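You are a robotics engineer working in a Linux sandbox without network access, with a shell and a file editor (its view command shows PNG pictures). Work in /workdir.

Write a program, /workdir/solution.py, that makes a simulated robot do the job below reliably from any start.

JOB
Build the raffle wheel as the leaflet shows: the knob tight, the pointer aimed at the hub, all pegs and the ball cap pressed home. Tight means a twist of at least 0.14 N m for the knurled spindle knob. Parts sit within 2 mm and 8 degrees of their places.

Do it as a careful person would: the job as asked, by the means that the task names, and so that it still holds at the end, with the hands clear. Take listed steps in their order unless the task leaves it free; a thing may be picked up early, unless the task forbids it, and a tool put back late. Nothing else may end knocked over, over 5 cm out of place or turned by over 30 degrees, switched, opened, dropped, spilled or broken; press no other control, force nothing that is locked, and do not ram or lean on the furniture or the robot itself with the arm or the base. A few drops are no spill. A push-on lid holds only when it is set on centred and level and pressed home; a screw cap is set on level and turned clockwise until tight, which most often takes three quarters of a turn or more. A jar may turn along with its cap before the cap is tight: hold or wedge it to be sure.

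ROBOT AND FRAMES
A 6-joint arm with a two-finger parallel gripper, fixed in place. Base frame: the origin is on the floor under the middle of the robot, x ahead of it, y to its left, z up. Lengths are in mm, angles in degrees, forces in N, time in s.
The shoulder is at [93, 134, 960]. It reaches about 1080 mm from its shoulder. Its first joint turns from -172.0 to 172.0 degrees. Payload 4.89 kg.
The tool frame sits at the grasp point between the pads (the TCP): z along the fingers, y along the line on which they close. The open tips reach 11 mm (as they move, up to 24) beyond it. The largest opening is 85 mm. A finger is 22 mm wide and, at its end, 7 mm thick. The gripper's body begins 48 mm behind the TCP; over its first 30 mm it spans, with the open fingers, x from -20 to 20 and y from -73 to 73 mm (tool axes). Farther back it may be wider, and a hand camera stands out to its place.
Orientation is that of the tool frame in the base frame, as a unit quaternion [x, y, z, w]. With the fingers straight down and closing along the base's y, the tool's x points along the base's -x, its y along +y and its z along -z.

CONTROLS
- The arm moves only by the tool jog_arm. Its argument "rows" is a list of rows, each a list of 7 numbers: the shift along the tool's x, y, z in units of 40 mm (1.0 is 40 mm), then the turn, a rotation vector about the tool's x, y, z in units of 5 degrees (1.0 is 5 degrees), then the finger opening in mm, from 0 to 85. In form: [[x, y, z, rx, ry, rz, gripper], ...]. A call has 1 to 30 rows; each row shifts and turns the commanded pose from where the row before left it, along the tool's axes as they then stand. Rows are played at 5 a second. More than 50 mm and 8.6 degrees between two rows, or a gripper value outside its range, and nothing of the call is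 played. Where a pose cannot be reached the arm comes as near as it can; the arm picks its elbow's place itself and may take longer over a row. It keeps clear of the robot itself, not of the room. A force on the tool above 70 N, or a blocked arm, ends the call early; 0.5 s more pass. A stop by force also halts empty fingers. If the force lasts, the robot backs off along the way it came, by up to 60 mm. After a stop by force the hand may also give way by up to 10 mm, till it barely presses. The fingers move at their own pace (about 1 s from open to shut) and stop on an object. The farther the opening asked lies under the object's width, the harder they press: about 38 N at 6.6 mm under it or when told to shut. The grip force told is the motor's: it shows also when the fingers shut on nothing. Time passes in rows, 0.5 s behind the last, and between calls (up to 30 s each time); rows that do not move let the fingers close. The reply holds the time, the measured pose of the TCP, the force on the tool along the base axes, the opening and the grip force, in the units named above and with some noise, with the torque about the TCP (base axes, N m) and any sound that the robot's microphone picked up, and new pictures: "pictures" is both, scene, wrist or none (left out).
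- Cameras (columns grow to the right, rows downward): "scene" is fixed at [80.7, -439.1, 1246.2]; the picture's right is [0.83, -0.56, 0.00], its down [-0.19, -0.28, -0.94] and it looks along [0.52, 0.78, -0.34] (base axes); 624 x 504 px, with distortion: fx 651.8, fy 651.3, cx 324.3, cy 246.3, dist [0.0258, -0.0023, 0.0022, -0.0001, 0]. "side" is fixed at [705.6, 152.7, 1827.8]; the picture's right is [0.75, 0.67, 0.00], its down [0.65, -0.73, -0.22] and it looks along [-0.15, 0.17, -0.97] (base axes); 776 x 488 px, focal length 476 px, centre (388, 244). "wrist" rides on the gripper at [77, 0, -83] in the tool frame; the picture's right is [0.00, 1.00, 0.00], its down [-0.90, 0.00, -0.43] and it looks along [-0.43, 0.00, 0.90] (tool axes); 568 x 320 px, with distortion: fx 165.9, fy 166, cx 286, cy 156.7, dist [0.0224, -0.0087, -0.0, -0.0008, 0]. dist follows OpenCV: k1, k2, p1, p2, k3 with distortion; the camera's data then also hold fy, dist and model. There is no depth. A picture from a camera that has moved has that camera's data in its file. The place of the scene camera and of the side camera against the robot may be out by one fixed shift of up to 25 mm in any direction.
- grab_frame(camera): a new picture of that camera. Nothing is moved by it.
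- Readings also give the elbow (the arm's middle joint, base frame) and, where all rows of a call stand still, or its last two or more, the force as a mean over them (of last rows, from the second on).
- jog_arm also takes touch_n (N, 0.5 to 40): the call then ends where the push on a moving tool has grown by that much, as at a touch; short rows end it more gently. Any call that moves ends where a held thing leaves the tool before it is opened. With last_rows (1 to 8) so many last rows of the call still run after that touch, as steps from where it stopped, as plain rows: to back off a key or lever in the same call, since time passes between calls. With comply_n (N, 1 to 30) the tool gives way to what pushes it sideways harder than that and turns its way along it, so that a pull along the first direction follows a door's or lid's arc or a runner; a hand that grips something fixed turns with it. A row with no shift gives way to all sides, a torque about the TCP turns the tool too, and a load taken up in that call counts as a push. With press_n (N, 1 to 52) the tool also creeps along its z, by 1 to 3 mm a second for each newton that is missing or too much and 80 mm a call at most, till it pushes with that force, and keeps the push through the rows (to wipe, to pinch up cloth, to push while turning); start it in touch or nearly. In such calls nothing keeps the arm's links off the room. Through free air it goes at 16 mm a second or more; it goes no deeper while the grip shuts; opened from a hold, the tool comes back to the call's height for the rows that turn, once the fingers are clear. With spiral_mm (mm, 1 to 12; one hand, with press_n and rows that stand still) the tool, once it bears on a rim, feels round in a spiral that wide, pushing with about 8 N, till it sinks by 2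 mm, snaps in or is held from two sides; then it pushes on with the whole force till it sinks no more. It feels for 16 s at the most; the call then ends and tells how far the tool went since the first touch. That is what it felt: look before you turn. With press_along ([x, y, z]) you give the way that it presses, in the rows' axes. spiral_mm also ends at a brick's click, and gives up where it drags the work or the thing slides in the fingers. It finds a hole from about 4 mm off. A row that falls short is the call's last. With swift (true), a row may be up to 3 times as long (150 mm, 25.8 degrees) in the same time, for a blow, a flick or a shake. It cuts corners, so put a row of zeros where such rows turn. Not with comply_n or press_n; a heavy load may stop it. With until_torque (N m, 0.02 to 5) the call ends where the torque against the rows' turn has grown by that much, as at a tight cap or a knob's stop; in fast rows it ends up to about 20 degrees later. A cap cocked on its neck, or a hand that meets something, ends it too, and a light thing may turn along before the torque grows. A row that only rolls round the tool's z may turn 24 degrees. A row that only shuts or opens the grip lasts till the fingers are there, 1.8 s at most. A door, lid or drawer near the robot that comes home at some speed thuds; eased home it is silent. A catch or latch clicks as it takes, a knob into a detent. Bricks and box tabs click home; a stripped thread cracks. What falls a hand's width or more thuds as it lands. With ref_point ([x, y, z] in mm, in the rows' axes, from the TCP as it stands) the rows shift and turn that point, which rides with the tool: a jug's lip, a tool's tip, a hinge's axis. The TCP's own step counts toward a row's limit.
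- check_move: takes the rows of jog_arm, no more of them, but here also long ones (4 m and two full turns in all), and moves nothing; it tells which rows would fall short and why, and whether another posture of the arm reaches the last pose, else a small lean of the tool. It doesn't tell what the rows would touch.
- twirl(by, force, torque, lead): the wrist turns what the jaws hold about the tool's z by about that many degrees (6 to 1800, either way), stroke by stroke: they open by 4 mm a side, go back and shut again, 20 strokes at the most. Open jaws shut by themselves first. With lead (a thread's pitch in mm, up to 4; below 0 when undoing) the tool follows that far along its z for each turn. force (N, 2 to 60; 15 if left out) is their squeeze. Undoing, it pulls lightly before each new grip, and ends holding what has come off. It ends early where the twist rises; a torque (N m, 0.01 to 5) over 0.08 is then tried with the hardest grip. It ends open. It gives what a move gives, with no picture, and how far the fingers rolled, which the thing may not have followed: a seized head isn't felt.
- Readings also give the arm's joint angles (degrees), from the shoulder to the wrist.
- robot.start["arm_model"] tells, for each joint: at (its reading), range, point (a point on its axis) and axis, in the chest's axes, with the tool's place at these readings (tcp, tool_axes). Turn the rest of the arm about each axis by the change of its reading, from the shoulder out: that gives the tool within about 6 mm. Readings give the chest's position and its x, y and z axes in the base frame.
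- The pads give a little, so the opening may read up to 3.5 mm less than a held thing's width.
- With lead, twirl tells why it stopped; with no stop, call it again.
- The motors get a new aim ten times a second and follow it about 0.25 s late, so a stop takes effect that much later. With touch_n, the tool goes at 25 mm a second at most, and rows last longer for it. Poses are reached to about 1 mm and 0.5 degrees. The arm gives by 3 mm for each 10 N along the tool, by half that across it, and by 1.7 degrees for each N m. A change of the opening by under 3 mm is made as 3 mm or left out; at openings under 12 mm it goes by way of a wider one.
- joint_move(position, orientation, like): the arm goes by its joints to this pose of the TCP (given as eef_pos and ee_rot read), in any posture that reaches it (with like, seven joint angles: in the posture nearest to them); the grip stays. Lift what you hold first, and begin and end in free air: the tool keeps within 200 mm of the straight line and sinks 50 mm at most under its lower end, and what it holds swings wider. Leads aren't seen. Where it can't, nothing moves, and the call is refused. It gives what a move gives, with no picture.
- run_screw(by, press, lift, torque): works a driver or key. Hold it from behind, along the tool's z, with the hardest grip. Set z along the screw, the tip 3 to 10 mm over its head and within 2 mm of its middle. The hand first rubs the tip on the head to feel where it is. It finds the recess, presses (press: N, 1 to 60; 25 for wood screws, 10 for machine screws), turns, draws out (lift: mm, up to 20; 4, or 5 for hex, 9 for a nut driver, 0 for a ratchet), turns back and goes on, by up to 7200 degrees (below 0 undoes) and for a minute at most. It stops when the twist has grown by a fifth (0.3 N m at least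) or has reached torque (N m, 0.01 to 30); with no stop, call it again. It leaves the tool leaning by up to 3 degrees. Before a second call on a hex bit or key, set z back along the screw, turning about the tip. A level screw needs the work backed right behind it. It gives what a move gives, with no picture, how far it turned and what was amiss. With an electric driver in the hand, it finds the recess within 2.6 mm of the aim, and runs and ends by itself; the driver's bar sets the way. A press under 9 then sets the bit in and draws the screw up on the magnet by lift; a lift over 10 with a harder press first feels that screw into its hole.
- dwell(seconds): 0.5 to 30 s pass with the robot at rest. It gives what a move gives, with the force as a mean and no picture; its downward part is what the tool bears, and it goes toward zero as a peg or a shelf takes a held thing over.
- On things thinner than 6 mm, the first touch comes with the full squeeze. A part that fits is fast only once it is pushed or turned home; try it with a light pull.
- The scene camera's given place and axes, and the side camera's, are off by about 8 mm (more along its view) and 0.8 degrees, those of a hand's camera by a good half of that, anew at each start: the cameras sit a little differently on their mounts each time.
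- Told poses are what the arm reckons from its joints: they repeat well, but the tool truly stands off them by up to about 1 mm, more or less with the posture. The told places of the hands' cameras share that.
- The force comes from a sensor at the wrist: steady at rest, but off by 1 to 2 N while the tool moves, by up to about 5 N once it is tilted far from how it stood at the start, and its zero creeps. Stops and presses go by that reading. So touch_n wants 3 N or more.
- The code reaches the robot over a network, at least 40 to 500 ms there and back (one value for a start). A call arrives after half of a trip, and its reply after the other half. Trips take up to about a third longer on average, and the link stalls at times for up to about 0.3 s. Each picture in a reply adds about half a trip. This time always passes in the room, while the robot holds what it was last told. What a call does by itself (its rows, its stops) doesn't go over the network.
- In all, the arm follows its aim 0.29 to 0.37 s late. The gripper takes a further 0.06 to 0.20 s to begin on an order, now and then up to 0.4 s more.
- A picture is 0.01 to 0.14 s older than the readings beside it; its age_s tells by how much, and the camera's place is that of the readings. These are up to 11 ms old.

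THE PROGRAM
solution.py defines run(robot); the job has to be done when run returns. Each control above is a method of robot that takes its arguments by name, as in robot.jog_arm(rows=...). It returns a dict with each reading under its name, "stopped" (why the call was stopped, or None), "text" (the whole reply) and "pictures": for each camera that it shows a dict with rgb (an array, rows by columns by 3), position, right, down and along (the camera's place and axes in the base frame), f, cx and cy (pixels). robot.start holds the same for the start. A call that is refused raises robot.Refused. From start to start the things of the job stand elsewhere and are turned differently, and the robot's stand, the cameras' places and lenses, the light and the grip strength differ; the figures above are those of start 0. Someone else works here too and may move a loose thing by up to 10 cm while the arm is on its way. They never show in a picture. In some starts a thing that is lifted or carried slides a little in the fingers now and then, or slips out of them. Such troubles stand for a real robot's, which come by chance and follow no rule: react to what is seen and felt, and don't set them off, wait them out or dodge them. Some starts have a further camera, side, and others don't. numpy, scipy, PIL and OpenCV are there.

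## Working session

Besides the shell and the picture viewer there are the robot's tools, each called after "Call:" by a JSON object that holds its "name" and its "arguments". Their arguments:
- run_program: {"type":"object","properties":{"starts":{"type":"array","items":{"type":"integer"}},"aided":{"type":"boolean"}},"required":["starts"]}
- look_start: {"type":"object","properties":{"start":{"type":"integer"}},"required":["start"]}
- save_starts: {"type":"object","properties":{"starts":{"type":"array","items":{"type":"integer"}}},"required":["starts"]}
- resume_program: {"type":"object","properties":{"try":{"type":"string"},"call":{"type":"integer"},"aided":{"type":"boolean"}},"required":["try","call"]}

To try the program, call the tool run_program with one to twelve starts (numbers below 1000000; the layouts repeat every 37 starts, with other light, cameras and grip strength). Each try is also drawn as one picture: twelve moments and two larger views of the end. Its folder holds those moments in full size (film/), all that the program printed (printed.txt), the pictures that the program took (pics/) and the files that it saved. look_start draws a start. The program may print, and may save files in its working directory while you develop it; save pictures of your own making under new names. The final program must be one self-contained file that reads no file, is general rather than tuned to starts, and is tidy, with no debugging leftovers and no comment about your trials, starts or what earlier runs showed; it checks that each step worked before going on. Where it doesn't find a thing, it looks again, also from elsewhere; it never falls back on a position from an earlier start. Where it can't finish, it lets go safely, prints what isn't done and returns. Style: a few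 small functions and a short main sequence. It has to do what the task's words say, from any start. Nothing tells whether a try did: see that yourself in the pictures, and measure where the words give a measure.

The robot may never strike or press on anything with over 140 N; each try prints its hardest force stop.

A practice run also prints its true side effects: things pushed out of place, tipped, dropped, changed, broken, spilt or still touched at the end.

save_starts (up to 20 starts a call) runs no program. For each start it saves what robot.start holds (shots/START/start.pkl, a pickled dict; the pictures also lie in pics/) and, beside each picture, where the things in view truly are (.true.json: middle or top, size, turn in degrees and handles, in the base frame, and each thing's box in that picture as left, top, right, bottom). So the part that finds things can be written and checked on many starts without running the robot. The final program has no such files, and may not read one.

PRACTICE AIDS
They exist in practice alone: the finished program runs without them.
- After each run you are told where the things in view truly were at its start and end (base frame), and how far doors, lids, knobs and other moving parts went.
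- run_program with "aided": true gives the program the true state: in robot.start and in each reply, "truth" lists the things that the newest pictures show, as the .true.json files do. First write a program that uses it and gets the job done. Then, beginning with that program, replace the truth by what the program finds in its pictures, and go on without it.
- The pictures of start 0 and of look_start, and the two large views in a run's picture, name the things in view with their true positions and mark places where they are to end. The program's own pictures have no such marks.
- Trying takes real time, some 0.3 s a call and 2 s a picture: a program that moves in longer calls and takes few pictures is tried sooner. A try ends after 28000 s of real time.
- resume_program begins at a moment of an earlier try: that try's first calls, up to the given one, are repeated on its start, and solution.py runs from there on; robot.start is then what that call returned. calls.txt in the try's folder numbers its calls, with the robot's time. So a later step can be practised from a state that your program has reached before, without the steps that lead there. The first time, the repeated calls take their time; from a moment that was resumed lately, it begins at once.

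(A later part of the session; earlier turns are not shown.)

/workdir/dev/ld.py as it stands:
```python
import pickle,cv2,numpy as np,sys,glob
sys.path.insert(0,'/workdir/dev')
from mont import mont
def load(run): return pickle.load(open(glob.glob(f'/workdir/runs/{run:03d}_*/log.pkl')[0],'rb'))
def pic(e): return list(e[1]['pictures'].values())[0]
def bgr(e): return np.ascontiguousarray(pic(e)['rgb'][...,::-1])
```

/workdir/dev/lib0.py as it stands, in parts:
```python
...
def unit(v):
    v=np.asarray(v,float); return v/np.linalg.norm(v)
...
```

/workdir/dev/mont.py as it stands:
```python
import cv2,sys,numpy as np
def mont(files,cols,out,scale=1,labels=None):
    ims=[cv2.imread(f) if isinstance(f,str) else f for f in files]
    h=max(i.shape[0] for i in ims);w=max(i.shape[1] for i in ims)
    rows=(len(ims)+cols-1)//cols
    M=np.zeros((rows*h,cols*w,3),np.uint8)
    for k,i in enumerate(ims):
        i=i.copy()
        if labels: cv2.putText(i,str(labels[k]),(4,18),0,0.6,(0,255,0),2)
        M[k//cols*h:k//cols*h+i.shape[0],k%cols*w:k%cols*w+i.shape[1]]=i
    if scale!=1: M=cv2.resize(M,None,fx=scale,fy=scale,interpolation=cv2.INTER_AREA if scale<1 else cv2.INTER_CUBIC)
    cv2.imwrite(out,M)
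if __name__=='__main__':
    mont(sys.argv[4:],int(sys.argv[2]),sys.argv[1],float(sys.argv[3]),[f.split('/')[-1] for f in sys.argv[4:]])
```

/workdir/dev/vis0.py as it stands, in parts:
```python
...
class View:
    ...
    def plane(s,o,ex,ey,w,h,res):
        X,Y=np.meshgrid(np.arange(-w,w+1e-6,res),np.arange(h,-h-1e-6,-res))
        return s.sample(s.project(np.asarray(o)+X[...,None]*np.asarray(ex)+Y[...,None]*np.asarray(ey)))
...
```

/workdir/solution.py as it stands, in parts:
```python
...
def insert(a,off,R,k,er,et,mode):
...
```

View /tmp/a.png

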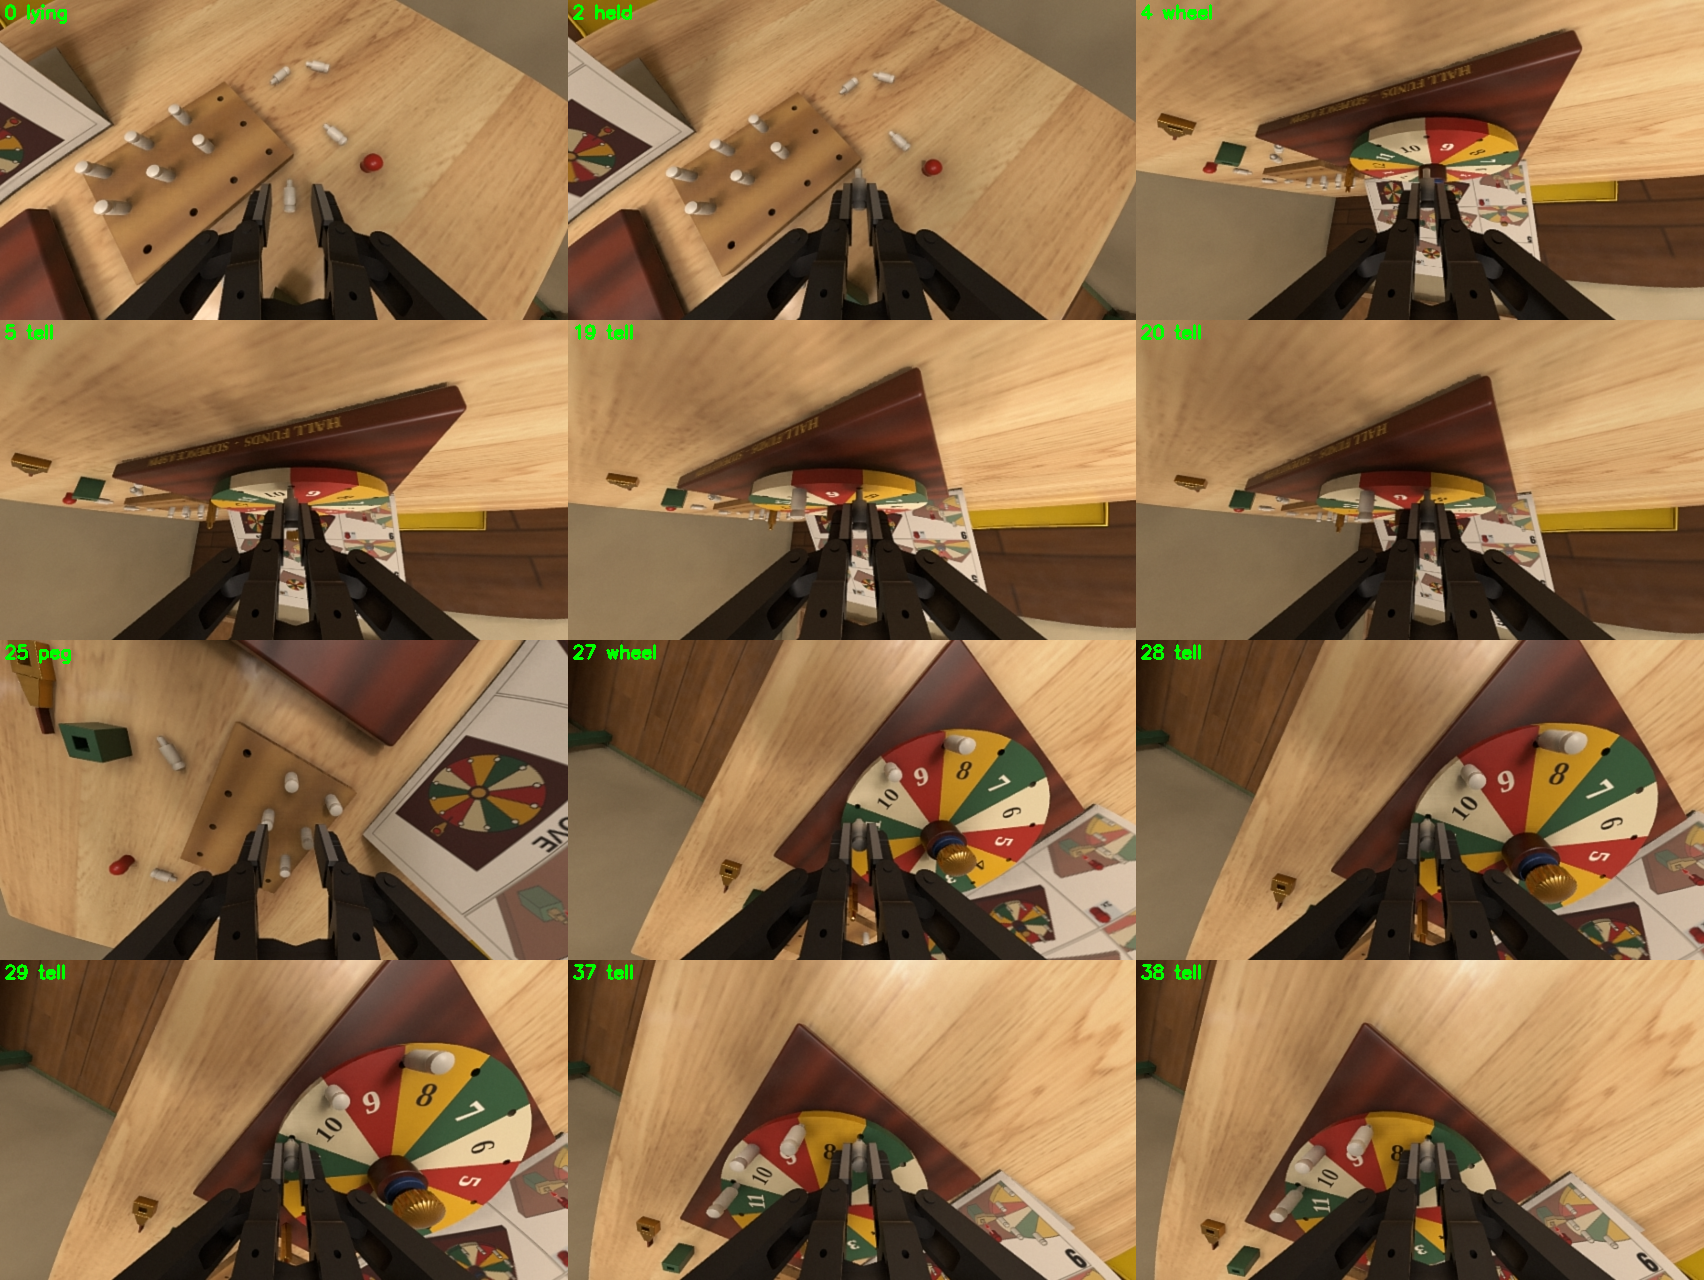

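View /tmp/b.png

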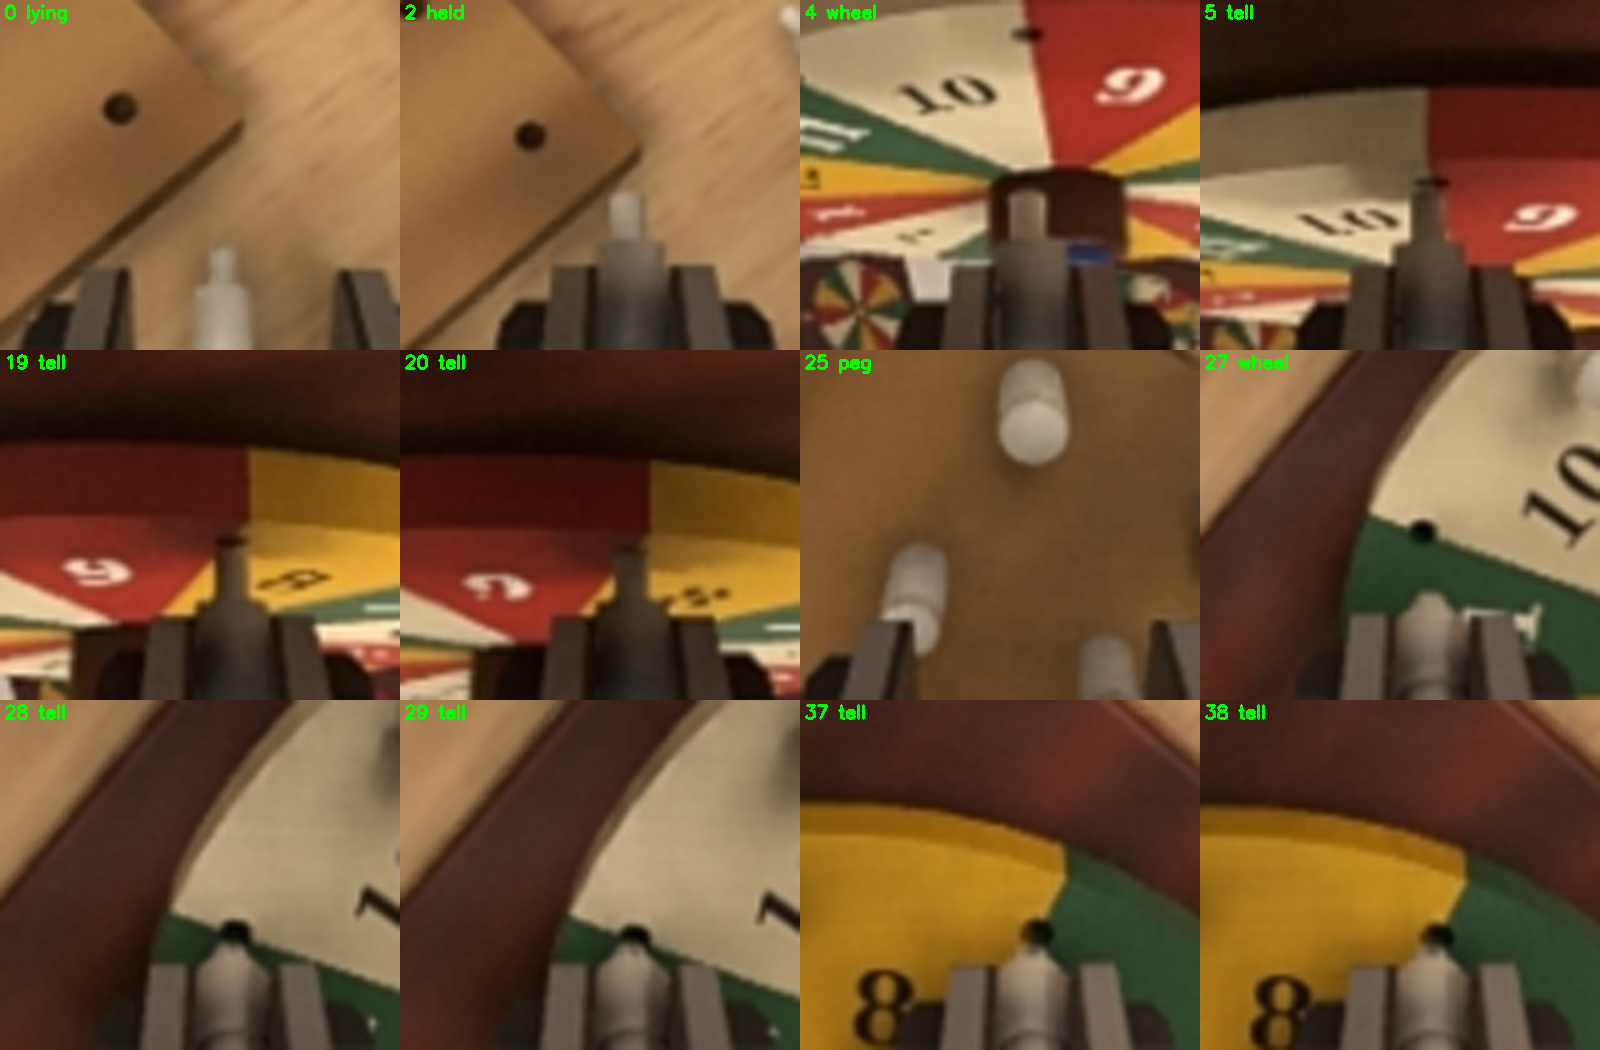

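```bash
cd /workdir; cut -c1-200 runs/009_start9/printed.txt | head -30; cat > /tmp/t.py <<'E'
import sys; sys.path.insert(0,'/workdir/dev')
from ld import *
L=load(10)
I=[43,44,45,49,52,53,54,58,61,62,63,65]
mont([bgr(L[i]) for i in I],3,'/tmp/a.png',1,[f'{i} {L[i][0]}' for i in I])
E
python3 /tmp/t.py
```

```text
fit [670.58 553.17] 0.14
peg t 308.9 [670.7  552.68 798.05] F [-0.16, 1.13, 0.14] T [-0.17, -0.03, 0.04] w 12.0 39.8  {}
fit [424.82 488.23 793.17  15.78] 0.17
tip-h [0.3  0.58 2.82] h [495.06 419.88 793.17]
   TRUE [([497.0, 421.0, 813.0], 10.0, 0, [796.0, 830.0])]
z 2.8 t 320.1 [495.32 419.77 836.04] F [-0.2, 0.9, 0.1] T [-0.14, -0.04, 0.02] w 12.0 40.2  {}
z 0.6 t 321.1 [495.31 419.77 835.04] F [-0.5, 1.1, -0.1] T [-0.17, -0.07, 0.0] w 12.0 40.4  {}
z -0.4 t 322.2 [495.32 419.97 833.64] F [-0.5, 1.4, 1.7] T [-0.15, -0.04, 0.02] w 12.0 39.8  {}
z -1.8 t 323.3 [495.21 420.07 832.34] F [-1.4, 1.8, 2.1] T [-0.12, -0.05, 0.02] w 12.0 39.6  {}
z -3.1 t 324.4 [495.21 420.27 832.04] F [-1.4, 1.8, 4.2] T [-0.12, -0.04, 0.02] w 12.0 39.8  {}
z -3.4 t 325.5 [494.61 420.37 831.45] F [-1.2, 2.3, 5.8] T [-0.08, 0.02, 0.0] w 12.0 39.7  {}
z -4.0 t 326.5 [495.01 420.67 831.34] F [-2.8, 3.2, 8.5] T [-0.05, 0.06, 0.02] w 12.0 39.6  {}
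z -4.1 t 327.6 [495.11 420.77 831.24] F [-2.7, 3.6, 10.7] T [-0.03, 0.06, 0.01] w 12.0 40.1  {}
z -4.2 t 328.7 [495.31 420.97 831.14] F [-3.6, 3.1, 15.3] T [-0.03, 0.03, 0.02] w 12.0 39.6  {}
z -4.3 t 329.7 [494.41 420.67 827.24] F [-1.6, 2.3, 9.7] T [-0.05, 0.07, 0.03] w 12.0 40.1  {}
z -8.2 t 330.8 [495.11 420.87 826.44] F [-2.7, 3.3, 12.1] T [-0.06, 0.1, 0.04] w 12.0 39.5  {}
z -9.0 t 331.9 [494.91 420.97 823.05] F [-1.7, 3.6, 7.6] T [-0.01, 0.12, 0.0] w 12.0 39.5  {'heard': 'snap'}
z -12.4 t 332.9 [494.61 420.67 822.94] F [-1.9, 3.4, 10.2] T [0.0, 0.15, 0.0] w 12.0 39.8  {}
z -12.5 t 334.0 [494.6  420.57 822.74] F [-2.4, 3.3, 14.2] T [0.01, 0.19, 0.03] w 12.0 39.7  {}
   TRUE [([496.0, 422.0, 798.0], 10.0, 1, [781.0, 814.0])]
relax t 335.4 [494.12 419.87 824.54] F [-1.5, 2.9, 0.1] T [-0.12, 0.07, 0.01] w 12.0 40.1  {}
   TRUE [([495.0, 421.0, 801.0], 10.0, 0, [784.0, 817.0])]
   TRUE [([425.0, 490.0, 797.0], 1.0, 0, [781.0, 813.0])]
fit [716.7  553.22] 0.07
peg t 353.8 [715.97 552.9  797.29] F [0.33, 0.87, 0.11] T [-0.13, 0.01, 0.02] w 12.0 40.4  {}
fit [424.43 488.34 792.86  15.84] 0.16
tip-h [-0.08  0.42  2.12] h [520.43 464.13 792.86]
   TRUE [([495.0, 421.0, 801.0], 10.0, 0, [784.0, 817.0])]
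z 2.1 t 364.7 [519.91 464.1  834.98] F [0.0, 1.1, -0.3] T [-0.16, -0.01, 0.01] w 0.0 32.1  {}
z 0.6 t 365.8 [520.31 464.1  833.68] F [-0.2, 1.0, 0.3] T [-0.16, -0.02, 0.0] w 0.0 31.8  {}
```

View /tmp/a.png

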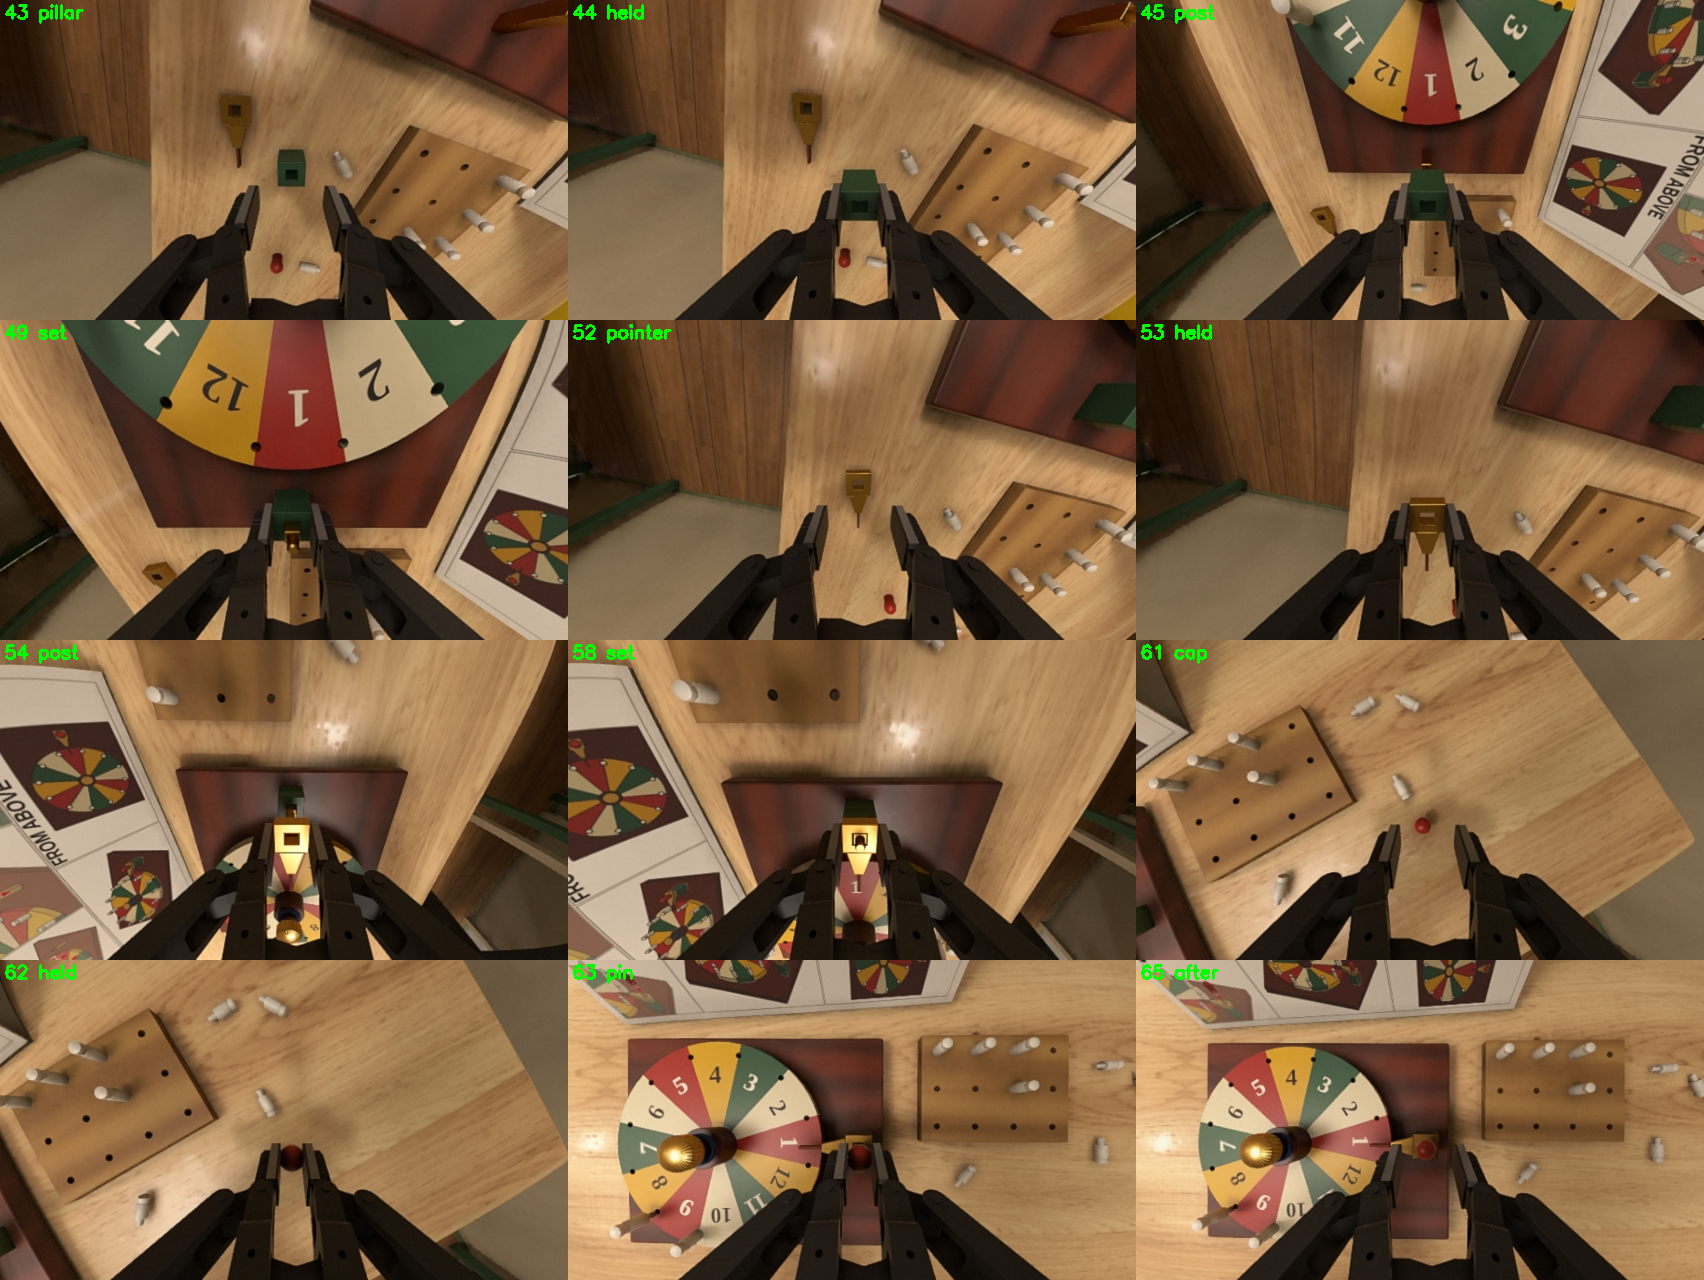

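```bash
cd /workdir; cat > /tmp/t.py <<'E'
import sys; sys.path.insert(0,'/workdir/dev')
from ld import *; from x0 import *
al=unit([-.4305,0,.9026]); M=np.column_stack([[0,1,0],np.cross(al,[0,1,0]),al]); 
for run in (4,10):
  L=load(run)
  for e in L[:24]:
    if 'wrist' not in e[1]['pictures'] or 'cp' not in e[2]: continue
    v=View(pic(e)); R=v.C0@M.T; p=v.o0-R@[77.4,0,-82.6]
    print(run,e[0],p.round(0),'cam-cmd',p-e[2]['cp'],Rot.from_matrix(R@e[2]['cR'].T).as_rotvec(degrees=True),'eef-cam',e[2]['eef_pos']-p, 'fk-cam',fk(np.delete(e[2]['joint angles'],2))[0]-p)
E
python3 /tmp/t.py; cat > /tmp/t2.py <<'E'
import sys,pickle,json; sys.path.insert(0,'/workdir/dev')
from ld import *; from x0 import *
ims=[]
for s in range(37):
    st=pickle.load(open(f'shots/{s}/start.pkl','rb')); v=View(st['pictures']['side']); im=v.plane([400,0,750],[1,0,0],[0,1,0],900,1200,8).clip(0,255).astype(np.uint8)[...,::-1].copy()
    c=(int((60-400+900)/8),150); cv2.circle(im,c,int(925/8),(255,0,0),1); cv2.circle(im,c,3,(255,0,0),-1); p=st['eef_pos']; cv2.circle(im,(int((p[0]+500)/8),int((1200-p[1])/8)),3,(0,255,0),-1); ims.append(im)
mont(ims,8,'/tmp/a.png',1,list(range(37)))
E
python3 /tmp/t2.py
```

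```text
10 lying [782. 443. 815.] cam-cmd [-1.35 -3.34 -3.32] [-0.24  0.1  -0.13] eef-cam [0.85 0.69 0.74] fk-cam [ 0.98  0.58 -0.14]
10 gripped [782. 443. 775.] cam-cmd [-1.83 -3.65 -3.29] [-0.03  0.49 -0.26] eef-cam [0.87 0.81 0.55] fk-cam [ 0.8   0.75 -0.2 ]
10 held [782. 443. 835.] cam-cmd [-1.56 -3.37 -3.28] [-0.01  0.49 -0.26] eef-cam [0.56 0.97 0.34] fk-cam [0.75 0.71 0.04]
10 tell [782. 443. 835.] cam-cmd [-1.54 -3.47 -3.38] [-0.    0.48 -0.26] eef-cam [0.54 1.06 0.44] fk-cam [0.73 0.8  0.14]
10 wheel [394. 375. 860.] cam-cmd [-2.   -0.73  0.84] [ 0.04  0.48 -0.55] eef-cam [ 1.04  0.51 -0.48] fk-cam [ 0.77  0.68 -0.33]
10 tell [394. 375. 832.] cam-cmd [-1.95 -0.59  0.46] [-0.08  0.28 -0.2 ] eef-cam [ 0.77  0.46 -0.06] fk-cam [ 0.74  0.36 -0.26]
10 tell [394. 375. 818.] cam-cmd [-1.59 -0.83  2.17] [ 0.29  0.1  -0.16] eef-cam [ 0.43  0.61 -0.07] fk-cam [ 0.41  0.51 -0.33]
10 tell [394. 375. 818.] cam-cmd [-1.6  -0.83  2.16] [ 0.28  0.1  -0.16] eef-cam [ 0.44  0.61 -0.06] fk-cam [ 0.41  0.51 -0.32]
10 tell [394. 375. 869.] cam-cmd [-1.69 -0.48 -0.06] [-0.    0.29 -0.19] eef-cam [ 0.99  0.15 -0.3 ] fk-cam [0.67 0.76 0.13]
10 tell [394. 375. 869.] cam-cmd [-1.69 -0.48 -0.06] [-0.    0.29 -0.19] eef-cam [ 0.99  0.15 -0.3 ] fk-cam [0.67 0.76 0.13]
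10 lying [649. 413. 817.] cam-cmd [-1.   -1.51 -2.22] [-0.09  0.69 -0.43] eef-cam [ 0.17  0.45 -0.29] fk-cam [ 0.16 -0.21 -0.08]
10 held [649. 413. 816.] cam-cmd [-1.43 -1.57 -2.3 ] [-0.06  0.24 -0.32] eef-cam [-0.06  0.05  0.13] fk-cam [ 0.33 -0.21  0.24]
10 tell [640. 389. 807.] cam-cmd [-1.03 -2.33 -2.3 ] [ 0.14  0.46 -0.43] eef-cam [ 0.51  1.06 -0.16] fk-cam [0.86 0.62 0.23]
10 tell [640. 389. 807.] cam-cmd [-1.06 -2.44 -2.48] [ 0.13  0.48 -0.43] eef-cam [0.54 1.18 0.03] fk-cam [0.89 0.73 0.41]
10 lying [637. 368. 815.] cam-cmd [-1.58 -3.13 -3.26] [ 0.36  0.42 -0.28] eef-cam [0.75 1.35 0.81] fk-cam [0.77 1.4  0.75]
10 gripped [636. 369. 775.] cam-cmd [-2.91 -2.55 -3.36] [-0.1   0.17 -0.51] eef-cam [0.6  1.02 0.53] fk-cam [1.04 0.79 0.8 ]
10 held [637. 368. 835.] cam-cmd [-1.67 -3.17 -3.16] [-0.09  0.16 -0.48] eef-cam [0.38 1.31 0.43] fk-cam [0.61 1.78 1.16]
10 tell [637. 368. 835.] cam-cmd [-1.65 -3.16 -3.36] [-0.09  0.15 -0.49] eef-cam [0.37 1.3  0.63] fk-cam [0.59 1.77 1.36]
10 wheel [346. 400. 859.] cam-cmd [-2.02 -0.35 -0.38] [ 0.1   0.33 -0.55] eef-cam [ 0.91  0.31 -0.09] fk-cam [ 0.45  0.4  -0.31]
10 tell [347. 399. 830.] cam-cmd [-2.   -0.08 -0.62] [ 0.28  0.44 -0.58] eef-cam [0.34 0.59 0.14] fk-cam [0.69 0.29 0.05]
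10 tell [347. 399. 826.] cam-cmd [-2.38 -0.02  5.12] [ 0.14  0.33 -0.58] eef-cam [0.56 0.7  0.12] fk-cam [1.1  0.75 0.27]
10 tell [345. 396. 823.] cam-cmd [-3.54 -2.71  2.38] [ 0.39  0.2  -0.89] eef-cam [ 0.42  0.4  -0.43] fk-cam [ 1.23  0.41 -0.42]
10 tell [345. 396. 823.] cam-cmd [-3.53 -2.72  2.36] [ 0.38  0.2  -0.89] eef-cam [ 0.4   0.4  -0.42] fk-cam [ 1.22  0.42 -0.4 ]
10 tell [347. 397. 872.] cam-cmd [-2.31 -1.8  -1.54] [0.07 0.52 0.11] eef-cam [ 0.66  0.24 -0.08] fk-cam [ 0.38  0.06 -0.14]
```

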